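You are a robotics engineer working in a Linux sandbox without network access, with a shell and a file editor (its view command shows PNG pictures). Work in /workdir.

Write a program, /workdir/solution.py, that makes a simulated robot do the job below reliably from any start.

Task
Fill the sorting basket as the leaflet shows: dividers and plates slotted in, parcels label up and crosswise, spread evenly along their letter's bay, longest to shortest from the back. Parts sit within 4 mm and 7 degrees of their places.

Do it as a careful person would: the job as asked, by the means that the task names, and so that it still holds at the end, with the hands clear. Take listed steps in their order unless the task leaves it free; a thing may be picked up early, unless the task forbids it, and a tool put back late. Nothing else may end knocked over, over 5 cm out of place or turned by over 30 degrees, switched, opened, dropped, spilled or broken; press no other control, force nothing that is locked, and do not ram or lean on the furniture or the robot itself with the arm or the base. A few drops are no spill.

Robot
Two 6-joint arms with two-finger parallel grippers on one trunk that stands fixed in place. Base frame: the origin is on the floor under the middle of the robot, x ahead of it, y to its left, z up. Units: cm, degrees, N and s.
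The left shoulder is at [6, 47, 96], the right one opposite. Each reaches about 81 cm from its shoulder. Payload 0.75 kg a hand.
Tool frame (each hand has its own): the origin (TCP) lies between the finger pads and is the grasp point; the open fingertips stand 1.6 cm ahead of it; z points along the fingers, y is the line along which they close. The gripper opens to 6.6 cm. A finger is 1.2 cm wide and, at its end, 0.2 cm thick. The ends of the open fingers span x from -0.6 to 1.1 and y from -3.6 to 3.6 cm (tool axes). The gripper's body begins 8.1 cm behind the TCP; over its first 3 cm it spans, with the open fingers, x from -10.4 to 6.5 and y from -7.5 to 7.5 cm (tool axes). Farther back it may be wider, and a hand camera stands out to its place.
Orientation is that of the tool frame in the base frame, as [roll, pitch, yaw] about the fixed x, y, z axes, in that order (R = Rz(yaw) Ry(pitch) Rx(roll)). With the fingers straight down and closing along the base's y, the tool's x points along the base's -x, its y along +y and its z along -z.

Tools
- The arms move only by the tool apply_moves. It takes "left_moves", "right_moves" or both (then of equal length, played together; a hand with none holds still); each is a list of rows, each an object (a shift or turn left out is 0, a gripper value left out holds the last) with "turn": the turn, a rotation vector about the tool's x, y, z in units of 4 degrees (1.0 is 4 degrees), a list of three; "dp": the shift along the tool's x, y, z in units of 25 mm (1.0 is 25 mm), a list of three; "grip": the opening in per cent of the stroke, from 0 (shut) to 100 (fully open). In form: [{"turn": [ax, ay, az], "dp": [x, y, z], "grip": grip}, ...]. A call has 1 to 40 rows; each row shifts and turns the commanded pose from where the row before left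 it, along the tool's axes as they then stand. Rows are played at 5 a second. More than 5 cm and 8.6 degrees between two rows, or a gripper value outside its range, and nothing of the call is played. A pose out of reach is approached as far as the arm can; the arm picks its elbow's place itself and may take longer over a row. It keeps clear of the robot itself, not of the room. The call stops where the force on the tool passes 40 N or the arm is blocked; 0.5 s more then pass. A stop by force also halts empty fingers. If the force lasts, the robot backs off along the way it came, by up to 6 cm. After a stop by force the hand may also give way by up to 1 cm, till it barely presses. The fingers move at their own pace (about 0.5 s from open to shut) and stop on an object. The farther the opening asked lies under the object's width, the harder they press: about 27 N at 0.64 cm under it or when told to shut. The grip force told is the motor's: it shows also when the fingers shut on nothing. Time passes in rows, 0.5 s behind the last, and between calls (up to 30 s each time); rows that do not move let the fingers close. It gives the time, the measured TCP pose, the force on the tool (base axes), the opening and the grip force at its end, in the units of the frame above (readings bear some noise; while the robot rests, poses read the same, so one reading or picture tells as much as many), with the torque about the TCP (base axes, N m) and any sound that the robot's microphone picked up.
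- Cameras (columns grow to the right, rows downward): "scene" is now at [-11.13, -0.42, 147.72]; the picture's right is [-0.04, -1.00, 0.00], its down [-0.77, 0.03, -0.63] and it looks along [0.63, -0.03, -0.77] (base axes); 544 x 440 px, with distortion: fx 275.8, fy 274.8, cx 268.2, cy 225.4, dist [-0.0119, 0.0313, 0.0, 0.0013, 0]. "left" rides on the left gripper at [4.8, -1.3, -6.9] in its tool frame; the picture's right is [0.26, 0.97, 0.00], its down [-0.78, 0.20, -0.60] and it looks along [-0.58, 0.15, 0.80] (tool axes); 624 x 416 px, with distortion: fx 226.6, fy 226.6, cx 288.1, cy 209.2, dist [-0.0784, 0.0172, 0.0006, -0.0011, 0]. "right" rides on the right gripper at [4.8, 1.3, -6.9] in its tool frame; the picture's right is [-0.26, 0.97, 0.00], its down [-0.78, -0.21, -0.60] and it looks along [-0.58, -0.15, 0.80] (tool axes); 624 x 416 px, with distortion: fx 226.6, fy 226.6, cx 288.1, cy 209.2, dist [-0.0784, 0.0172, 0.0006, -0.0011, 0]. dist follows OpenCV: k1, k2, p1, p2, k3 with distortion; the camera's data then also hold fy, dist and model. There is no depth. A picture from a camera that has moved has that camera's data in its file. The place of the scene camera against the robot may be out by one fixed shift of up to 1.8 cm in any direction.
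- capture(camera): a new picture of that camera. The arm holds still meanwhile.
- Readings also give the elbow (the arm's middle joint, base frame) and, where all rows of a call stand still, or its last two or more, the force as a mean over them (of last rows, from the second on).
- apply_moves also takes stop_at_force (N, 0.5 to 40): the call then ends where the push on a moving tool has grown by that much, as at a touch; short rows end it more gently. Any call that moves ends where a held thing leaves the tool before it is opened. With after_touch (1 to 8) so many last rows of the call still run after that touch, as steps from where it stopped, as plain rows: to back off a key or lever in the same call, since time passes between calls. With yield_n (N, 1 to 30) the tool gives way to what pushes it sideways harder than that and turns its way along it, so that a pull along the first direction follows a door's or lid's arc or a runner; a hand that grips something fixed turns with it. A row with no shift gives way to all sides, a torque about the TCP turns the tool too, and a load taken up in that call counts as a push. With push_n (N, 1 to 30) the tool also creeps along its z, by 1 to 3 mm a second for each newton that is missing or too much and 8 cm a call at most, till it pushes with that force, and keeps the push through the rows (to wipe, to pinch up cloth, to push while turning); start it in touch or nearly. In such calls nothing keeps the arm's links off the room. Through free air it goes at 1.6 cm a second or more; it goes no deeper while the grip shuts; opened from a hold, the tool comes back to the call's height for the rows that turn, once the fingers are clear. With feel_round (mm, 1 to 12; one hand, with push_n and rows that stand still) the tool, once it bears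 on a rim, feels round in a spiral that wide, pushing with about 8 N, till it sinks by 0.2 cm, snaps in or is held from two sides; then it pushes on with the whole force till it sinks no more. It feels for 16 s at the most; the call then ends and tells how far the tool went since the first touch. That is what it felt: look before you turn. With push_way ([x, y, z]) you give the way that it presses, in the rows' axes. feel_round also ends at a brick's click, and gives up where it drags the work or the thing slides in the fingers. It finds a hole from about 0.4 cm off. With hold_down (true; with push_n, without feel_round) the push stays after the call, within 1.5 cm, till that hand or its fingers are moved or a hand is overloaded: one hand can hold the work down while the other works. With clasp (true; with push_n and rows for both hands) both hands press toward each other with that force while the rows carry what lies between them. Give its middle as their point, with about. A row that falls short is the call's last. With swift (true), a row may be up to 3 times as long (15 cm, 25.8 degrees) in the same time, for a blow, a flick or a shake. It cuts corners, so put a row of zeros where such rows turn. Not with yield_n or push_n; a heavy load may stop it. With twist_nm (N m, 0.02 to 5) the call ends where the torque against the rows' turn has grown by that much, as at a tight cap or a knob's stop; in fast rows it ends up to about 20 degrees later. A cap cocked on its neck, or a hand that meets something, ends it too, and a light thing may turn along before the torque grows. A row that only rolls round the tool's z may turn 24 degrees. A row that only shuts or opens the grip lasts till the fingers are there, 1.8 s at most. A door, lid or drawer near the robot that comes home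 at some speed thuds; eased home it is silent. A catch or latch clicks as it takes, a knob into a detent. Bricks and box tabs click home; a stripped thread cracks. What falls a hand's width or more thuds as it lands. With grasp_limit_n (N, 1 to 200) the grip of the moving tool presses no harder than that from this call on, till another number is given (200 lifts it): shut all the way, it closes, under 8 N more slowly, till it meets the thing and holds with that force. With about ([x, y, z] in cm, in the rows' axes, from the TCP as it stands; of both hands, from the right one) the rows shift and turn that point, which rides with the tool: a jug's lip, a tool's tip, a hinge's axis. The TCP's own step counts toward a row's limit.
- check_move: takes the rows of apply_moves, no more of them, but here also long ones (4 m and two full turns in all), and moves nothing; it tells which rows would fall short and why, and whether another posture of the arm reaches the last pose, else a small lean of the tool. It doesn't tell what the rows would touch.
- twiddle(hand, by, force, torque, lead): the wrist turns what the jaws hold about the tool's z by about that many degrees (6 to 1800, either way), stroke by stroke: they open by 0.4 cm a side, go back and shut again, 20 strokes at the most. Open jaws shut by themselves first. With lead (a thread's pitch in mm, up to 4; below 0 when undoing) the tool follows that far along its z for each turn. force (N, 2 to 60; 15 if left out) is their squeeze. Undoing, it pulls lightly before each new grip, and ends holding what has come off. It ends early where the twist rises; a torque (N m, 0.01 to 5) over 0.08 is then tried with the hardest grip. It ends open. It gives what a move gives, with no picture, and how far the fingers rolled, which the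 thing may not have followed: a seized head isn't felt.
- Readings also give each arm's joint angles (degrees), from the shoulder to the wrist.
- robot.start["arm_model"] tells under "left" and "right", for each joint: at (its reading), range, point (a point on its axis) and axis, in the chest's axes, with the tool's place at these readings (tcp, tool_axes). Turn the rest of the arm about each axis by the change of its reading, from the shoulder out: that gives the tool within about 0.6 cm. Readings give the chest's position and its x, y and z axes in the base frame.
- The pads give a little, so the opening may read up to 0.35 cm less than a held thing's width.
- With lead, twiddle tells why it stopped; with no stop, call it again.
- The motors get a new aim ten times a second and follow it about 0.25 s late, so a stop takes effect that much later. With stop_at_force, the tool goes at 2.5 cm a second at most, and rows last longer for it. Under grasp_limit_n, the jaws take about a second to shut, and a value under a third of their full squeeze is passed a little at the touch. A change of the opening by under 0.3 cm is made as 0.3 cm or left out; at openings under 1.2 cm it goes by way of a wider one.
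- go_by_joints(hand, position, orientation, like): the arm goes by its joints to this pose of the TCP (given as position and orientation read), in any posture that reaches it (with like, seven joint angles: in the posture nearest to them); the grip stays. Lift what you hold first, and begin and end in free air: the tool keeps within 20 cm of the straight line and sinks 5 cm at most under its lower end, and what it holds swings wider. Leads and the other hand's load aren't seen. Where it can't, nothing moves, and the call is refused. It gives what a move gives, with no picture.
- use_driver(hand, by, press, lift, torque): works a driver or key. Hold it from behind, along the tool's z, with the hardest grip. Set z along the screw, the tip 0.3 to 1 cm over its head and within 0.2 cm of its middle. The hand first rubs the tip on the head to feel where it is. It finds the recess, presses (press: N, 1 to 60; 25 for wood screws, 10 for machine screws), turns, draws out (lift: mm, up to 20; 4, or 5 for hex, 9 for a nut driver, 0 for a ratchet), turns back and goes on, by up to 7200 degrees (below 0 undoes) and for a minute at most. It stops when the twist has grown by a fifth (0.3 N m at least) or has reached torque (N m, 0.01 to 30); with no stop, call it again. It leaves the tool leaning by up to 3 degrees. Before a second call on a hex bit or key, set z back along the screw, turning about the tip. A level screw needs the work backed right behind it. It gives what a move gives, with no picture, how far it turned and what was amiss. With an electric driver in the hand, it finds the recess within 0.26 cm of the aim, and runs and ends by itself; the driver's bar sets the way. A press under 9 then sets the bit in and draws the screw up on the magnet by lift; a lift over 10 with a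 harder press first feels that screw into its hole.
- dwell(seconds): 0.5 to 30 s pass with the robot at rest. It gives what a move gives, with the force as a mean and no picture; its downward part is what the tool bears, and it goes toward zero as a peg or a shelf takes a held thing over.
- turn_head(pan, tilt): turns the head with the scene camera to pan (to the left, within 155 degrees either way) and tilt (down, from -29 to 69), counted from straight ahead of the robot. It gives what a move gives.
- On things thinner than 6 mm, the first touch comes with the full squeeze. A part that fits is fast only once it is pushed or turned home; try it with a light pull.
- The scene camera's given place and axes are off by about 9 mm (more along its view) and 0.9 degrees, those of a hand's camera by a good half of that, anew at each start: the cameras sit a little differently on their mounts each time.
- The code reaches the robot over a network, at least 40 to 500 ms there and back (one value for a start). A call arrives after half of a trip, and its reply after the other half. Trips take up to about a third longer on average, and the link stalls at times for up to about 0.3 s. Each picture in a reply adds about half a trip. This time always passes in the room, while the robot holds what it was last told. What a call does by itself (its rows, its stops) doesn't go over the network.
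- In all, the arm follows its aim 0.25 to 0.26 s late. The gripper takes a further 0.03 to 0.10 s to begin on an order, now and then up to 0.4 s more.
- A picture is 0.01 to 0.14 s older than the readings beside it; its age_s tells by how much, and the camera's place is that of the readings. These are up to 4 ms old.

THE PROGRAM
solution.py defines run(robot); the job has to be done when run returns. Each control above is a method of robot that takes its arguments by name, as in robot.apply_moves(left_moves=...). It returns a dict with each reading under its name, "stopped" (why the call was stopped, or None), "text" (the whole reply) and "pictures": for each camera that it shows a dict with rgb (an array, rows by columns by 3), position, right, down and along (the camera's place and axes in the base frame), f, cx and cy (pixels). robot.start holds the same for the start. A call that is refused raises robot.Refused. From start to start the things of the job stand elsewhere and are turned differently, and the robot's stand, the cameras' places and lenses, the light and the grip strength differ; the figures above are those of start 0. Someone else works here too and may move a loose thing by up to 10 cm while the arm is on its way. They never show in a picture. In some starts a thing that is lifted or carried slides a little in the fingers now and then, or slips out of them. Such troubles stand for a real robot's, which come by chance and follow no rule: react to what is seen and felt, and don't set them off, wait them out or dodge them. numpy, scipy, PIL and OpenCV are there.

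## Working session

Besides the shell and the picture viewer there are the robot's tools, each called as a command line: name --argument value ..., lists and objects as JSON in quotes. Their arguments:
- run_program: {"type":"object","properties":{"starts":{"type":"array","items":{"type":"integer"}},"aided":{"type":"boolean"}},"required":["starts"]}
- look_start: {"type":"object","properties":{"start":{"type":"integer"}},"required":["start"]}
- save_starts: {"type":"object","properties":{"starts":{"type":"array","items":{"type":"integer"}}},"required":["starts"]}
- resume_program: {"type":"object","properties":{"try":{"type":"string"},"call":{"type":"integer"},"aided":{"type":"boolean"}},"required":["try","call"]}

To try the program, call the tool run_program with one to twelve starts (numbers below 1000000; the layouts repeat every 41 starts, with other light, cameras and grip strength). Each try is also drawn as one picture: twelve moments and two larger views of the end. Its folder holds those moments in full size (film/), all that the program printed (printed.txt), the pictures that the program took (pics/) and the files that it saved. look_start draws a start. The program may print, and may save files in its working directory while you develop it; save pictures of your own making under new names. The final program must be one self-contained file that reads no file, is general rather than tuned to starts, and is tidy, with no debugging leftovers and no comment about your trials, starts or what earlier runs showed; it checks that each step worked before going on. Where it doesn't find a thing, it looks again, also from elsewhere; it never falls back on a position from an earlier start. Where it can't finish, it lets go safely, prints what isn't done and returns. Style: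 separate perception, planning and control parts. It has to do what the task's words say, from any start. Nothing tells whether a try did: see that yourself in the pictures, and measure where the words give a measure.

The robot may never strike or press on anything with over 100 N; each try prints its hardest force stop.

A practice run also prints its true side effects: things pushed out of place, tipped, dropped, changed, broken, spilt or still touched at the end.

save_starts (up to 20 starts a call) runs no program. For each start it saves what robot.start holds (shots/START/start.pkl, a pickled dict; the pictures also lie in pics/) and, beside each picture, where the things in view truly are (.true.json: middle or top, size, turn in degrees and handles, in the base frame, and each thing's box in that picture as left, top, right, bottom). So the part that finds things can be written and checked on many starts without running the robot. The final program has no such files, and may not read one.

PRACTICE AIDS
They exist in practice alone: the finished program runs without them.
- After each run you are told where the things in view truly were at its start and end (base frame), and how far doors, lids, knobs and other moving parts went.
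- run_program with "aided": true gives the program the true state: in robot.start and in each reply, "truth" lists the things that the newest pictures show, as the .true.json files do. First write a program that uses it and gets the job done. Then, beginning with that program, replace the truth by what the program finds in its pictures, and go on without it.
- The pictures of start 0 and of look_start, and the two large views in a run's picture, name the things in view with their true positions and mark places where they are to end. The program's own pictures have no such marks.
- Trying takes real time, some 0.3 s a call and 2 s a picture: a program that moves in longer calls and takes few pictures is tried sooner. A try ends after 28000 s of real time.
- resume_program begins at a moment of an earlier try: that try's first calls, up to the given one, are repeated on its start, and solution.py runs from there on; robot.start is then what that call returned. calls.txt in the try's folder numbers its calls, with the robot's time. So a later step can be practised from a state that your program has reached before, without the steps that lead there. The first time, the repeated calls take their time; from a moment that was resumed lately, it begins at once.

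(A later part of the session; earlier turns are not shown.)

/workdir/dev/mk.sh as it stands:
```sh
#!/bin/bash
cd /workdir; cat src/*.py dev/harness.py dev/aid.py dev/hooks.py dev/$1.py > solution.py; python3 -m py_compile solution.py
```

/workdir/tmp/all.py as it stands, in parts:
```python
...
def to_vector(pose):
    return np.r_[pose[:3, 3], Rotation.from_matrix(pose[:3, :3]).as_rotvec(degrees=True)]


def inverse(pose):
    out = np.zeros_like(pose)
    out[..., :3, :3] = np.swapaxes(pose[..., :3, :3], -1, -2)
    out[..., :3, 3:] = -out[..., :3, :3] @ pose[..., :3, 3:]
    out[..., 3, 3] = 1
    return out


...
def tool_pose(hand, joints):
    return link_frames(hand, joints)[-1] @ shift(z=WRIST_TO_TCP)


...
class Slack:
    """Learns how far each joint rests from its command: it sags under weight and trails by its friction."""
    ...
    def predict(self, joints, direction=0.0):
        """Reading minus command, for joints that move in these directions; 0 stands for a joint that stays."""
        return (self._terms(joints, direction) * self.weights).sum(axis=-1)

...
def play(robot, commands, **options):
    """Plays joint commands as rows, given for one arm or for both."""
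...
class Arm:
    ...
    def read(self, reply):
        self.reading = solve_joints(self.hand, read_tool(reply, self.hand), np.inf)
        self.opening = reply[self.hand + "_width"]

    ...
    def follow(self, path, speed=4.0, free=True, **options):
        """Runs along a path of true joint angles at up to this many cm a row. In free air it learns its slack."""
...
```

```bash
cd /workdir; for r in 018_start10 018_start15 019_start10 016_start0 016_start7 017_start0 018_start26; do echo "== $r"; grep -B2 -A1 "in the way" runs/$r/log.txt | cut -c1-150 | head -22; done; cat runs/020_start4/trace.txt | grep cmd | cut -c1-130
```

```text
== 018_start10
plate B t=2097 real 2090 call 1062 v265
  SEARCH plate B [51.69  3.58 76.4 ] t=2097 real 2090 call 1062 v265
  EXC Trouble('something is in the way of the right arm')
  TROUBLE t=2369 real 2311 call 1169 v313 NoneType: None
--
  RELOCATE t=2369 real 2311 call 1169 v313
  SEARCH plate B [51.69  3.58 76.4 ] t=2379 real 2319 call 1173 v315
  EXC Trouble('something is in the way of the right arm')
  TROUBLE t=2666 real 2525 call 1283 v363 NoneType: None
--
  RELOCATE t=2666 real 2525 call 1283 v363
  SEARCH plate B [51.69  3.58 76.4 ] t=2676 real 2532 call 1287 v365
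  EXC Trouble('something is in the way of the right arm')
  TROUBLE t=2953 real 2738 call 1395 v413 NoneType: None
--
  RELOCATE t=2953 real 2738 call 1395 v413
  SEARCH plate B [51.69  3.58 76.4 ] t=2962 real 2746 call 1399 v415
  EXC Trouble('something is in the way of the right arm')
  TROUBLE t=3229 real 2947 call 1506 v463 NoneType: None
--
  RELOCATE t=3229 real 2947 call 1506 v463
  SEARCH plate B [51.69  3.58 76.4 ] t=3239 real 2955 call 1510 v465
== 018_start15
plate B t=1899 real 2586 call 1469 v102
 pick right axis y pad [0.  0.  1.3] lean 30 tip 0 at [ 64.2  -41.57  78.55]
  EXC Trouble('something is in the way of the right arm')
  TROUBLE t=1903 real 2589 call 1471 v102 NoneType: None
--
  RELOCATE t=1903 real 2589 call 1471 v102
 pick right axis y pad [0.  0.  1.3] lean 30 tip 0 at [ 64.2  -41.57  78.55]
  EXC Trouble('something is in the way of the right arm')
  TROUBLE t=1919 real 2599 call 1477 v104 NoneType: None
--
 pick right axis y pad [0.  0.  1.3] lean 30 tip 0 at [ 64.2  -41.57  78.55]
  v106 confirm moved 0.12 0 truth-est [-0.12  0.01 -0.05] yaw -0 tilt 0 (est tilt 0)
  EXC Trouble('something is in the way of the right arm')
  TROUBLE t=1938 real 2612 call 1486 v107 NoneType: None
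--
 put right axis y pad [-0.11  0.    2.46] lean 29 tip 0 at [ 56.56 -10.62  89.8 ]
  v110 grip moved 0.07 0 truth-est [0.03 0.07 0.03] yaw -0 tilt 0 (est tilt 0)
  EXC Trouble('something is in the way of the right arm')
  TROUBLE t=1975 real 2644 call 1509 v111 NoneType: None
--
    both [-0.01  0.01  0.22] at [-0.05 -0.01  0.2 ] lead [[0.1, 0.1, -0.6], [0.5, -0.0, -0.2]] [1.41, 1.46]
  RELOCATE t=3046 real 3767 call 2169 v240
== 019_start10

 put right axis x pad [-0.19 -0.42  0.45] lean 58 tip 0 at [55.21  3.25 89.8 ]
  EXC Trouble('something is in the way of the right arm')
  TROUBLE t=1559 real 1555 call 844 v197 NoneType: None
== 016_start0
    basket [ 0.04 -0.45 -2.01] [-8.99  1.96] -5.80
    basket [-0.02 -0.7  -2.81] [-8.88  2.08] -5.90
  EXC Trouble('something is in the way of the left arm')
  TROUBLE t=2269 real 2283 call 1225 v327 NoneType: None
--
  RELOCATE t=2270 real 2284 call 1226 v327
slide to [-7.95  4.09] t=2280 real 2303 call 1230 v328
  EXC Trouble('something is in the way of the left arm')
  TROUBLE t=2296 real 2312 call 1233 v328 NoneType: None
--
  RELOCATE t=2297 real 2312 call 1234 v328
slide to [-7.95  4.09] t=2307 real 2331 call 1238 v329
  EXC Trouble('something is in the way of the left arm')
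  TROUBLE t=2322 real 2339 call 1241 v329 NoneType: None
--
  RELOCATE t=2323 real 2339 call 1242 v329
slide to [-7.95  4.09] t=2334 real 2357 call 1246 v330
  EXC Trouble('something is in the way of the left arm')
  TROUBLE t=2349 real 2365 call 1249 v330 NoneType: None
--
  RELOCATE t=2350 real 2366 call 1250 v330
slide to [-7.95  4.09] t=2360 real 2383 call 1254 v331
== 016_start7
    basket [-0.06  0.15  0.47] [-0.35  1.07] 2.66
    basket [-0.08  0.23  0.48] [-0.13  0.91] 2.93
  EXC Trouble('something is in the way of the right arm')
  TROUBLE t=1255 real 1372 call 647 v158 NoneType: None
--
  RELOCATE t=1257 real 1374 call 649 v158
slide to [0. 0.] t=1267 real 1381 call 653 v159
  EXC Trouble('something is in the way of the right arm')
  TROUBLE t=1275 real 1387 call 656 v159 NoneType: None
--
  RELOCATE t=1276 real 1387 call 657 v159
slide to [0. 0.] t=1286 real 1395 call 661 v160
  EXC Trouble('something is in the way of the right arm')
  TROUBLE t=1294 real 1400 call 664 v160 NoneType: None
== 017_start0
  v209 RESULT left divider +0 [0. 0. 0. 0.] truth-est [  0.23 -11.24  -0.  ] yaw -0 tilt 0 (est tilt 0)
  v210 RESULT right divider +1 [0. 0. 0. 0.] truth-est [ 0.34 -0.11 -0.  ] yaw -0 tilt 0 (est tilt 0)
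  EXC Trouble('something is in the way of the left arm')
  TROUBLE t=1536 real 1770 call 807 v211 NoneType: None
== 018_start26
  v369 RESULT right divider +0 [0. 0. 0. 0.] truth-est [ 0.12 -0.09 -0.  ] yaw -0 tilt 0 (est tilt 0)
  v370 RESULT plate A +1 [0. 0. 0. 0.] truth-est [ 0.16 -0.07  0.  ] yaw -0 tilt 0 (est tilt 0)
  EXC Trouble('something is in the way of the right arm')
  TROUBLE t=2469 real 2371 call 1216 v371 NoneType: None
    right cmd [  2.2 -21.3 106.9  -0.   93.2   2.1] read-cmd [ 0.3  1.1 -0.2 -0.1  0.5  0.3] lag [0.21 0.1  0.1 ] F [2.  0.  1.2] 
    left cmd [  2.2 -21.3 106.9  -0.   93.4   2.1] read-cmd [ 0.3  0.8 -0.1 -0.1  0.4  0.5] lag [ 0.17 -0.12  0.16] F [ 2.4 -1.1  
    left cmd [ 36.2  38.   53.    7.2  60.9 154.3] read-cmd [-0.2  0.1  2.1 -0.3 -0.5 -0.1] lag [-0.12  0.46  0.18] F [-3.6  2.   
    left cmd [  39.8   47.8   31.5  -16.    77.4 -139.6] read-cmd [-0.1  0.1  2.1 -0.  -0.5  0.8] lag [-0.11  0.24  0.33] F [-1.4 
    left cmd [  40.2   24.1   80.3   -1.5   28.6 -135.6] read-cmd [ 0.   2.4  0.3 -0.5  0.1  0.2] lag [ 0.19 -0.07 -1.14] F [ 3.5 
    left cmd [27.  43.9 37.4 19.3 88.3 -8.1] read-cmd [ 0.2  0.3  1.5 -0.5 -0.3  0. ] lag [-0.19  0.    0.73] F [-6.4  3.  -2.2] J
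    left cmd [42.5 39.4 45.8 11.1 65.3 63.1] read-cmd [-0.   2.2  0.3  0.1  0.6 -0.2] lag [-0.06  0.   -0.65] F [ 4.6 -5.8  0.7] J
    left cmd [ 36.3   9.8 102.6  26.4  21.1  68.1] read-cmd [ 0.3  1.7  0.1 -1.1  0.5  1.3] lag [ 0.06 -0.33 -0.31] F [ 3.6 -2.9  
    left cmd [ 47.6  13.9  97.4 -39.8  29.9 157. ] read-cmd [-0.1  0.4  1.   0.8  0.1 -0.5] lag [-0.08  0.17  0.25] F [-2.3  2.4 -
    left cmd [  2.1 -21.5 106.7   1.4  92.4  -1.4] read-cmd [ 0.6  0.8  0.4 -0.4 -0.4  0.8] lag [ 0.32 -0.17  0.1 ] F [ 2.3 -0.7  
    right cmd [ 38.4  49.4  31.8   5.7  70.3 157.8] read-cmd [-0.3 -0.   2.6  0.1 -1.  -0.3] lag [ 0.05 -0.4   0.32] F [-3.1 -1.7 
    right cmd [  41.5   46.8   31.4    0.3   62.4 -163.7] read-cmd [-0.1  2.4  0.3 -0.1  0.3  0.3] lag [ 0.1  -0.04 -1.16] F [4.4 
    right cmd [ 15.8  39.8  45.9  29.8  81.4 -17. ] read-cmd [ 0.2  2.   0.7 -0.7 -0.1 -0.3] lag [ 0.    0.01 -0.88] F [ 3.8  0.7 
    right cmd [ 54.7  39.3  42.6 -12.3  76.2  -0.4] read-cmd [-0.   1.3  0.5  0.2  0.5 -0.1] lag [-0.03 -0.03 -0.11] F [-1.4 -2.6 
    right cmd [ 54.6  39.6  42.2 -12.1  76.7  -0.5] read-cmd [-0.   1.1  0.8 -0.   0.3  0. ] lag [-0.03 -0.07  0.03] F [-1.3 -4.9 
```

```bash
cd /workdir && for r in runs/01[6-9]*; do echo "$r: $(grep -n -E 'STOP|in the way' $r/log.txt | sed -E 's/ +EXC Trouble\(.something is in the way of the (.).*/way-\1/; s/ +STOP [0-9]+ /STOP /' | cut -c1-110 | head -7 | tr '\n' ' ')"; done; grep -rn "commanded" runs/*/printed.txt runs/*/log.txt 2>/dev/null | head -5 | cut -c1-400
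```

```text
runs/016_start0: 245:STOP stopped in row 1 (left hand): the held thing left the tool; the commanded pose is now the measured on 264:STOP stopped in row 1 (left hand): the held thing left the tool; the commanded pose is now the measured on 410:way-l 415:way-l 420:way-l 425:way-l 430:way-l 
runs/016_start12: 
runs/016_start20: 
runs/016_start7: 253:way-r 258:way-r 263:way-r 
runs/017_start0: 196:STOP stopped in row 4 (left hand): the held thing left the tool; the commanded pose is now the measured on 200:STOP stopped in row 3 (left hand): the held thing left the tool; the commanded pose is now the measured on 259:way-l 
runs/017_start12: 
runs/017_start15: 
runs/017_start4: 128:STOP stopped in row 7 (right hand): the force on the tool passed its limit at 40 N (the readings are from  132:STOP stopped in row 9 (right hand): the force on the tool passed its limit at 40 N (the readings are from  134:STOP stopped in row 6 (right hand): the arm was blocked; the commanded pose is now the measured one 325:STOP stopped in row 5 (right hand): the held thing left the tool; the commanded pose is now the measured o 347:STOP stopped in row 4 (right hand): the held thing left the tool; the commanded pose is now the measured o 440:way-r 
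runs/018_start10: 259:way-r 264:way-r 269:way-r 274:way-r 279:way-r 286:way-r 291:way-r 
runs/018_start15: 319:way-r 324:way-r 330:way-r 338:way-r 522:way-l 582:way-l 596:way-l 
runs/018_start2: 
runs/018_start26: 349:way-r 
runs/019_start0: 
runs/019_start10: 58:STOP stopped in row 8 (right hand): the force on the tool passed its limit at 42 N (the readings are from a 158:way-r 
runs/019_start15: 
runs/019_start22: 
runs/019_start26: 
runs/019_start4: 1:way-r 
runs/017_start0/printed.txt:2:trouble: a move was stopped: stopped in row 4 (left hand): the held thing left the tool; the commanded pose is now the measured one
runs/017_start4/printed.txt:2:trouble: a move was stopped: stopped in row 7 (right hand): the force on the tool passed its limit at 40 N (the readings are from after the stop); the commanded pose is now the measured one
runs/017_start4/printed.txt:3:trouble: a move was stopped: stopped in row 6 (right hand): the arm was blocked; the commanded pose is now the measured one
runs/017_start4/printed.txt:7:trouble: a move was stopped: stopped in row 5 (right hand): the held thing left the tool; the commanded pose is now the measured one
runs/017_start4/printed.txt:8:trouble: a move was stopped: stopped in row 4 (right hand): the held thing left the tool; the commanded pose is now the measured one
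```

```bash
cd /workdir && cat > dev/e12.py <<'E'
def experiment(J,S):
    LIMIT[0]=500
    rig=J.rig;h='right';a=rig.arms[h]
    def cycle(name):
        c=a.command.copy();out=[]
        for sgn in (1,-1):
            play(S,{a:[c+sgn*np.array([4,-4,-4,5,5,5]),c]});out.append(a.reading-c)
        print(name,'mid',(out[0]+out[1])/2,'half',(out[0]-out[1])/2,'typ',Slack(h).predict(a.reading))
    def sync(c):
        pose=tool_pose(h,c);t=S.t
        r=S.go_by_joints(hand=h,position=pose[:3,3].tolist(),orientation=Rotation.from_matrix(pose[:3,:3]).as_euler('xyz',degrees=True).tolist(),like=S.reply[h+'_joint angles'])
        before=a.reading;a.read(r);a.command=c;print('sync moved',a.reading-before,'%.1fs'%(S.t-t),[l for l in r['text'].split('\n') if not l.startswith(('left_','right_','time_s','chest','head'))])
    c0=a.command.copy();far=np.array([20,35,40,5,70,20.])
    cycle('start');play(S,{a:[far]});cycle('far');play(S,{a:[c0]})
    sync(c0);cycle('synced');play(S,{a:[far]});cycle('far')
    sync(far);cycle('far synced');play(S,{a:[c0]});cycle('near');play(S,{a:[far]})
    try: play(S,{a:[far+[0,-4,0,0,0,0]]},stop_at_force=0.5)
    except Trouble as e: print(e)
    r0=a.reading;a.read(S.dwell(seconds=2));print('after dwell',a.reading-r0);cycle('after stop');sync(a.command);cycle('resynced')
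E
dev/mk.sh e12
```

```text
(no output)
```

run_program --starts '[4,15]' --aided true

```text
start 4: the program ran to its end; ended at 48 s after 27 calls; force stops 0; side effects: none; picture: runs/021_start4/film.png
truly, at the start (base frame, cm): basket divider middle [60.0, -35.0, 79.7], turned -90.0 degrees; basket divider middle [60.0, -40.2, 79.7], turned -90.0 degrees; blue letter plate middle [65.0, -26.5, 78.5], turned -90.0 degrees; green letter plate middle [74.0, -26.5, 78.5], turned -90.0 degrees; yellow letter plate middle [69.5, -26.5, 78.5], turned -90.0 degrees; thick parcel middle [65.8, 39.9, 77.8], turned -116.0 degrees; flat parcel middle [55.5, -27.0, 76.7], turned -98.0 degrees; roll parcel middle [46.5, 27.5, 77.0], turned -78.0 degrees; long parcel middle [46.5, 38.5, 77.3], turned -95.0 degrees; short parcel middle [62.6, 27.2, 77.1], turned -74.0 degrees; slim parcel middle [56.6, 42.9, 76.8], turned 18.0 degrees; wide parcel middle [46.5, -27.0, 77.1], turned -83.0 degrees; square parcel middle [55.3, 28.5, 77.4], turned -94.0 degrees; stubby parcel middle [74.0, 36.9, 77.2], turned -111.0 degrees; sorting basket middle [61.2, 1.0, 82.2], turned -90.0 degrees; parcel kit board middle [60.0, 1.0, 76.9], turned -90.0 degrees
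truly, at the end (base frame, cm): basket divider middle [60.0, -35.0, 79.7], turned -90.0 degrees; basket divider middle [60.0, -40.2, 79.7], turned -90.0 degrees; blue letter plate middle [65.0, -26.5, 78.5], turned -90.0 degrees; green letter plate middle [74.0, -26.5, 78.5], turned -90.0 degrees; yellow letter plate middle [69.5, -26.5, 78.5], turned -90.0 degrees; thick parcel middle [65.8, 39.9, 77.8], turned -116.0 degrees; flat parcel middle [55.5, -27.0, 76.7], turned -98.0 degrees; roll parcel middle [46.5, 27.5, 77.0], turned -78.0 degrees; tiny parcel middle [73.0, 27.0, 76.7], turned -100.0 degrees; long parcel middle [46.5, 38.5, 77.3], turned -95.0 degrees; short parcel middle [62.6, 27.2, 77.1], turned -74.0 degrees; slim parcel middle [56.6, 42.9, 76.8], turned 18.0 degrees; wide parcel middle [46.5, -27.0, 77.1], turned -83.0 degrees; square parcel middle [55.3, 28.5, 77.4], turned -94.0 degrees; stubby parcel middle [74.0, 36.9, 77.2], turned -111.0 degrees; sorting basket middle [61.2, 1.0, 82.2], turned -90.0 degrees
start mid [-0.14  0.64  0.41 -0.07  0.44 -0.3 ] half [-0.01 -0.63 -0.36  0.3   0.24  0.17] typ [0.   0.73 0.54 0.04 0.03 0.  ]
far mid [ 0.27  0.48  2.41 -0.31 -0.6   0.16] half [-0.09 -0.7  -0.64  0.16  0.38  0.35] typ [ 0.    1.19  0.58 -0.    0.17  0.  ]
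sync moved [ 0.08 -0.02  0.1  -0.04  0.34  0.17] 1.1s []
synced mid [-0.35  1.08 -0.18  0.18  0.33 -0.24] half [ 0.13 -0.78  0.13  0.25 -0.25  0.17] typ [0.   0.73 0.54 0.03 0.03 0.  ]
far mid [-0.12  0.04  3.02  0.13 -1.2  -0.03] half [-0.1  -0.79 -0.38  0.19  0.2   0.17] typ [ 0.    1.18  0.58 -0.01  0.17  0.  ]
sync moved [-0.1   0.17 -2.31  0.23  1.3  -0.03] 1.1s []
far synced mid [-0.15  1.67 -0.14  0.03  0.7  -0.11] half [-0.21 -1.48  0.5   0.32  0.08  0.29] typ [ 0.    1.2   0.57 -0.01  0.17  0.  ]
near mid [ 0.31  0.4   1.03 -0.02 -0.37  0.31] half [ 0.35 -0.45 -0.68  0.23  0.31  0.48] typ [0.   0.72 0.54 0.04 0.03 0.  ]
a move was stopped: stopped in row 1 (right hand): the force on the tool changed by as much as was asked; the commanded pose now lies on the row's line, as far along as the tool got
after dwell [ 0.07  0.05 -0.4  -0.14  0.24  0.18]
after stop mid [ 0.23  0.11  3.39  0.14 -1.07  0.04] half [-0.44 -0.74 -0.8   0.39  0.64  0.05] typ [ 0.    1.19  0.57 -0.01  0.17  0.  ]
sync moved [-0.5   0.26 -3.27  0.22  1.6   0.05] 1.1s []
resynced mid [-0.1   1.19  0.33  0.18  0.32 -0.14] half [-0.4  -0.6  -0.9   0.37  0.51  0.03] typ [ 0.    1.2   0.57 -0.01  0.17  0.  ]

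start 15: the program ran to its end; ended at 40 s after 27 calls; force stops 0; side effects: none; picture: runs/021_start15/film.png
truly, at the start (base frame, cm): basket divider middle [50.0, -50.0, 79.7], turned -90.0 degrees; basket divider middle [50.0, -55.2, 79.7], turned -90.0 degrees; blue letter plate middle [55.0, -41.5, 78.5], turned -90.0 degrees; green letter plate middle [64.0, -41.5, 78.5], turned -90.0 degrees; yellow letter plate middle [59.5, -41.5, 78.5], turned -90.0 degrees; thick parcel middle [54.0, 23.5, 77.8], turned -84.0 degrees; flat parcel middle [45.5, -42.0, 76.7], turned -98.0 degrees; roll parcel middle [36.5, 12.5, 77.0], turned -78.0 degrees; tiny parcel middle [63.0, 12.0, 76.7], turned -100.0 degrees; long parcel middle [36.5, 23.5, 77.3], turned -95.0 degrees; short parcel middle [54.2, 12.8, 77.1], turned -86.0 degrees; slim parcel middle [44.7, 21.5, 76.8], turned -81.0 degrees; wide parcel middle [36.5, -42.0, 77.1], turned -83.0 degrees; square parcel middle [45.3, 13.5, 77.4], turned -94.0 degrees; stubby parcel middle [63.2, 24.0, 77.2], turned -75.0 degrees
truly, at the end (base frame, cm): basket divider middle [50.0, -50.0, 79.7], turned -90.0 degrees; basket divider middle [50.0, -55.2, 79.7], turned -90.0 degrees; blue letter plate middle [55.0, -41.5, 78.5], turned -90.0 degrees; green letter plate middle [64.0, -41.5, 78.5], turned -90.0 degrees; yellow letter plate middle [59.5, -41.5, 78.5], turned -90.0 degrees; thick parcel middle [54.0, 23.5, 77.8], turned -84.0 degrees; flat parcel middle [45.5, -42.0, 76.7], turned -98.0 degrees; roll parcel middle [36.5, 12.5, 77.0], turned -78.0 degrees; tiny parcel middle [63.0, 12.0, 76.7], turned -100.0 degrees; long parcel middle [36.5, 23.5, 77.3], turned -95.0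 degrees; short parcel middle [54.2, 12.8, 77.1], turned -86.0 degrees; slim parcel middle [44.7, 21.5, 76.8], turned -81.0 degrees; wide parcel middle [36.5, -42.0, 77.1], turned -83.0 degrees; square parcel middle [45.3, 13.5, 77.4], turned -94.0 degrees; stubby parcel middle [63.2, 24.0, 77.2], turned -75.0 degrees; sorting basket middle [51.2, -14.0, 82.2], turned -90.0 degrees
start mid [0.02 0.45 0.7  0.08 0.09 0.13] half [ 0.29 -0.5  -0.29  0.26  0.16  0.27] typ [0.   0.39 0.53 0.02 0.03 0.  ]
far mid [-0.07  1.18  1.04  0.11 -0.03 -0.13] half [-0.14 -0.57 -0.81  0.09  0.46  0.34] typ [ 0.    1.19  0.57 -0.01  0.17  0.  ]
sync moved [ 0.2  -0.1   0.14 -0.13  0.21  0.16] 0.8s []
synced mid [-0.12  0.44  0.39 -0.    0.07 -0.12] half [ 0.27 -0.49 -0.4   0.36  0.07  0.27] typ [0.   0.39 0.53 0.02 0.03 0.  ]
far mid [ 0.04  0.55  1.68 -0.05 -0.44 -0.02] half [-0.3  -0.71 -0.6   0.29  0.24  0.18] typ [ 0.    1.19  0.57 -0.01  0.17  0.  ]
sync moved [-0.15 -0.03 -1.05  0.24  0.35  0.23] 0.8s []
far synced mid [-0.13  1.6  -0.26  0.1   0.74 -0.09] half [-0.17 -1.16  0.1   0.17 -0.09  0.24] typ [ 0.    1.2   0.57 -0.01  0.17  0.  ]
near mid [ 0.05  0.32  0.55 -0.05 -0.12  0.08] half [ 0.03 -0.52 -0.29  0.27  0.07  0.16] typ [0.   0.39 0.53 0.02 0.03 0.  ]
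a move was stopped: stopped in row 1 (right hand): the force on the tool changed by as much as was asked; the commanded pose now lies on the row's line, as far along as the tool got
after dwell [ 0.05  0.05 -0.29 -0.13  0.14  0.16]
after stop mid [-0.04  1.71  0.11 -0.27  0.33  0.13] half [-0.16 -0.7  -0.72  0.01  0.36  0.34] typ [ 0.    1.19  0.57 -0.01  0.17  0.  ]
sync moved [-0.11 -0.01 -1.01  0.13  0.81  0.17] 0.7s []
resynced mid [ 0.05  1.32  0.36 -0.06  0.21  0.14] half [-0.18 -1.01 -0.02  0.2  -0.12  0.16] typ [ 0.    1.19  0.57 -0.01  0.17  0.  ]
```

```bash
cd /workdir && cat > dev/e12.py <<'E'
def experiment(J,S):
    LIMIT[0]=900
    rig=J.rig;h='right';a=rig.arms[h];rng=np.random.default_rng(1)
    def cycle(name):
        c=a.command.copy();out=[]
        for sgn in (1,-1,1,-1):
            play(S,{a:[c+sgn*np.array([4,-4,-4,5,5,5]),c]});out.append(a.reading)
        m=np.mean(out,0);m=m-Slack(h).predict(m);A,B=tool_pose(h,m),tool_pose(h,c)
        print(name,(A-B)[:3,3],to_vector(A@inverse(B))[3:],S.calls)
    def sync(c):
        pose=tool_pose(h,c)
        r=S.go_by_joints(hand=h,position=pose[:3,3].tolist(),orientation=Rotation.from_matrix(pose[:3,:3]).as_euler('xyz',degrees=True).tolist(),like=S.reply[h+'_joint angles'])
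        a.read(r);a.command=c
    c0=np.array([10,0,85,0,85,0.]);play(S,{a:[c0]});cycle('start');sync(c0);cycle('synced')
    for k in range(4):
        for j in range(10):
            g=np.array([rng.uniform(0,35),rng.uniform(-10,15),rng.uniform(55,80),rng.uniform(-50,50),rng.uniform(40,90),rng.uniform(-120,120)])
            a.follow(g,4.5,free=False)
        a.follow(c0,4.5,free=False);play(S,{a:[c0]});cycle('after %d'%(10*k+10))
    sync(c0);cycle('synced');sync(c0);cycle('synced')
E
dev/mk.sh e12
```

```text
(no output)
```

run_program --starts '[4,15]' --aided true

```text
start 4: the program ran to its end; ended at 244 s after 85 calls; force stops 0; side effects: none; picture: runs/022_start4/film.png
truly, at the start (base frame, cm): basket divider middle [60.0, -35.0, 79.7], turned -90.0 degrees; basket divider middle [60.0, -40.2, 79.7], turned -90.0 degrees; blue letter plate middle [65.0, -26.5, 78.5], turned -90.0 degrees; green letter plate middle [74.0, -26.5, 78.5], turned -90.0 degrees; yellow letter plate middle [69.5, -26.5, 78.5], turned -90.0 degrees; thick parcel middle [65.8, 39.9, 77.8], turned -116.0 degrees; flat parcel middle [55.5, -27.0, 76.7], turned -98.0 degrees; roll parcel middle [46.5, 27.5, 77.0], turned -78.0 degrees; long parcel middle [46.5, 38.5, 77.3], turned -95.0 degrees; short parcel middle [62.6, 27.2, 77.1], turned -74.0 degrees; slim parcel middle [56.6, 42.9, 76.8], turned 18.0 degrees; wide parcel middle [46.5, -27.0, 77.1], turned -83.0 degrees; square parcel middle [55.3, 28.5, 77.4], turned -94.0 degrees; stubby parcel middle [74.0, 36.9, 77.2], turned -111.0 degrees; sorting basket middle [61.2, 1.0, 82.2], turned -90.0 degrees; parcel kit board middle [60.0, 1.0, 76.9], turned -90.0 degrees
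truly, at the end (base frame, cm): basket divider middle [60.0, -35.0, 79.7], turned -90.0 degrees; basket divider middle [60.0, -40.2, 79.7], turned -90.0 degrees; blue letter plate middle [65.0, -26.5, 78.5], turned -90.0 degrees; green letter plate middle [74.0, -26.5, 78.5], turned -90.0 degrees; yellow letter plate middle [69.5, -26.5, 78.5], turned -90.0 degrees; thick parcel middle [65.8, 39.9, 77.8], turned -116.0 degrees; flat parcel middle [55.5, -27.0, 76.7], turned -98.0 degrees; roll parcel middle [46.5, 27.5, 77.0], turned -78.0 degrees; tiny parcel middle [73.0, 27.0, 76.7], turned -100.0 degrees; long parcel middle [46.5, 38.5, 77.3], turned -95.0 degrees; short parcel middle [62.6, 27.2, 77.1], turned -74.0 degrees; slim parcel middle [56.6, 42.9, 76.8], turned 18.0 degrees; wide parcel middle [46.5, -27.0, 77.1], turned -83.0 degrees; square parcel middle [55.3, 28.5, 77.4], turned -94.0 degrees; stubby parcel middle [74.0, 36.9, 77.2], turned -111.0 degrees; sorting basket middle [61.2, 1.0, 82.2], turned -90.0 degrees
start [-0.12 -0.04 -0.1 ] [-0.2   0.12  0.19] 5
synced [ 0.09 -0.05  0.13] [ 0.03 -0.05  0.  ] 10
after 10 [ 0.08 -0.01  0.08] [ 0.03 -0.07  0.05] 26
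after 20 [-0.02 -0.18 -0.01] [ 0.01 -0.1   0.15] 42
after 30 [ 0.11 -0.12  0.01] [-0.03 -0.13  0.09] 58
after 40 [-0.01 -0.04  0.03] [ 0.   -0.18 -0.06] 74
synced [ 0.03  0.02 -0.01] [ 0.   -0.05  0.02] 79
synced [ 0.08 -0.19  0.01] [ 0.08 -0.11  0.06] 84

start 15: the program ran to its end; ended at 211 s after 85 calls; force stops 0; side effects: none; picture: runs/022_start15/film.png
truly, at the start (base frame, cm): basket divider middle [50.0, -50.0, 79.7], turned -90.0 degrees; basket divider middle [50.0, -55.2, 79.7], turned -90.0 degrees; blue letter plate middle [55.0, -41.5, 78.5], turned -90.0 degrees; green letter plate middle [64.0, -41.5, 78.5], turned -90.0 degrees; yellow letter plate middle [59.5, -41.5, 78.5], turned -90.0 degrees; thick parcel middle [54.0, 23.5, 77.8], turned -84.0 degrees; flat parcel middle [45.5, -42.0, 76.7], turned -98.0 degrees; roll parcel middle [36.5, 12.5, 77.0], turned -78.0 degrees; tiny parcel middle [63.0, 12.0, 76.7], turned -100.0 degrees; long parcel middle [36.5, 23.5, 77.3], turned -95.0 degrees; short parcel middle [54.2, 12.8, 77.1], turned -86.0 degrees; slim parcel middle [44.7, 21.5, 76.8], turned -81.0 degrees; wide parcel middle [36.5, -42.0, 77.1], turned -83.0 degrees; square parcel middle [45.3, 13.5, 77.4], turned -94.0 degrees; stubby parcel middle [63.2, 24.0, 77.2], turned -75.0 degrees
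truly, at the end (base frame, cm): basket divider middle [50.0, -50.0, 79.7], turned -90.0 degrees; basket divider middle [50.0, -55.2, 79.7], turned -90.0 degrees; blue letter plate middle [55.0, -41.5, 78.5], turned -90.0 degrees; green letter plate middle [64.0, -41.5, 78.5], turned -90.0 degrees; yellow letter plate middle [59.5, -41.5, 78.5], turned -90.0 degrees; thick parcel middle [54.0, 23.5, 77.8], turned -84.0 degrees; flat parcel middle [45.5, -42.0, 76.7], turned -98.0 degrees; roll parcel middle [36.5, 12.5, 77.0], turned -78.0 degrees; tiny parcel middle [63.0, 12.0, 76.7], turned -100.0 degrees; long parcel middle [36.5, 23.5, 77.3], turned -95.0 degrees; short parcel middle [54.2, 12.8, 77.1], turned -86.0 degrees; slim parcel middle [44.7, 21.5, 76.8], turned -81.0 degrees; wide parcel middle [36.5, -42.0, 77.1], turned -83.0 degrees; square parcel middle [45.3, 13.5, 77.4], turned -94.0 degrees; stubby parcel middle [63.2, 24.0, 77.2], turned -75.0 degrees; sorting basket middle [51.2, -14.0, 82.2], turned -90.0 degrees
start [-0.02  0.01 -0.13] [-0.01  0.15  0.1 ] 5
synced [ 0.04 -0.03  0.01] [-0.03 -0.03  0.04] 10
after 10 [ 0.06 -0.13  0.01] [-0.01  0.15  0.08] 26
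after 20 [ 0.04 -0.15  0.03] [ 0.1  -0.06 -0.03] 42
after 30 [ 0.08 -0.18  0.03] [-0.08 -0.04  0.04] 58
after 40 [ 0.11 -0.16 -0.04] [-0.08 -0.17  0.08] 74
synced [ 0.01 -0.08 -0.01] [ 0.06 -0.09  0.01] 79
synced [ 0.04 -0.01  0.08] [ 0.07 -0.14  0.11] 84
```

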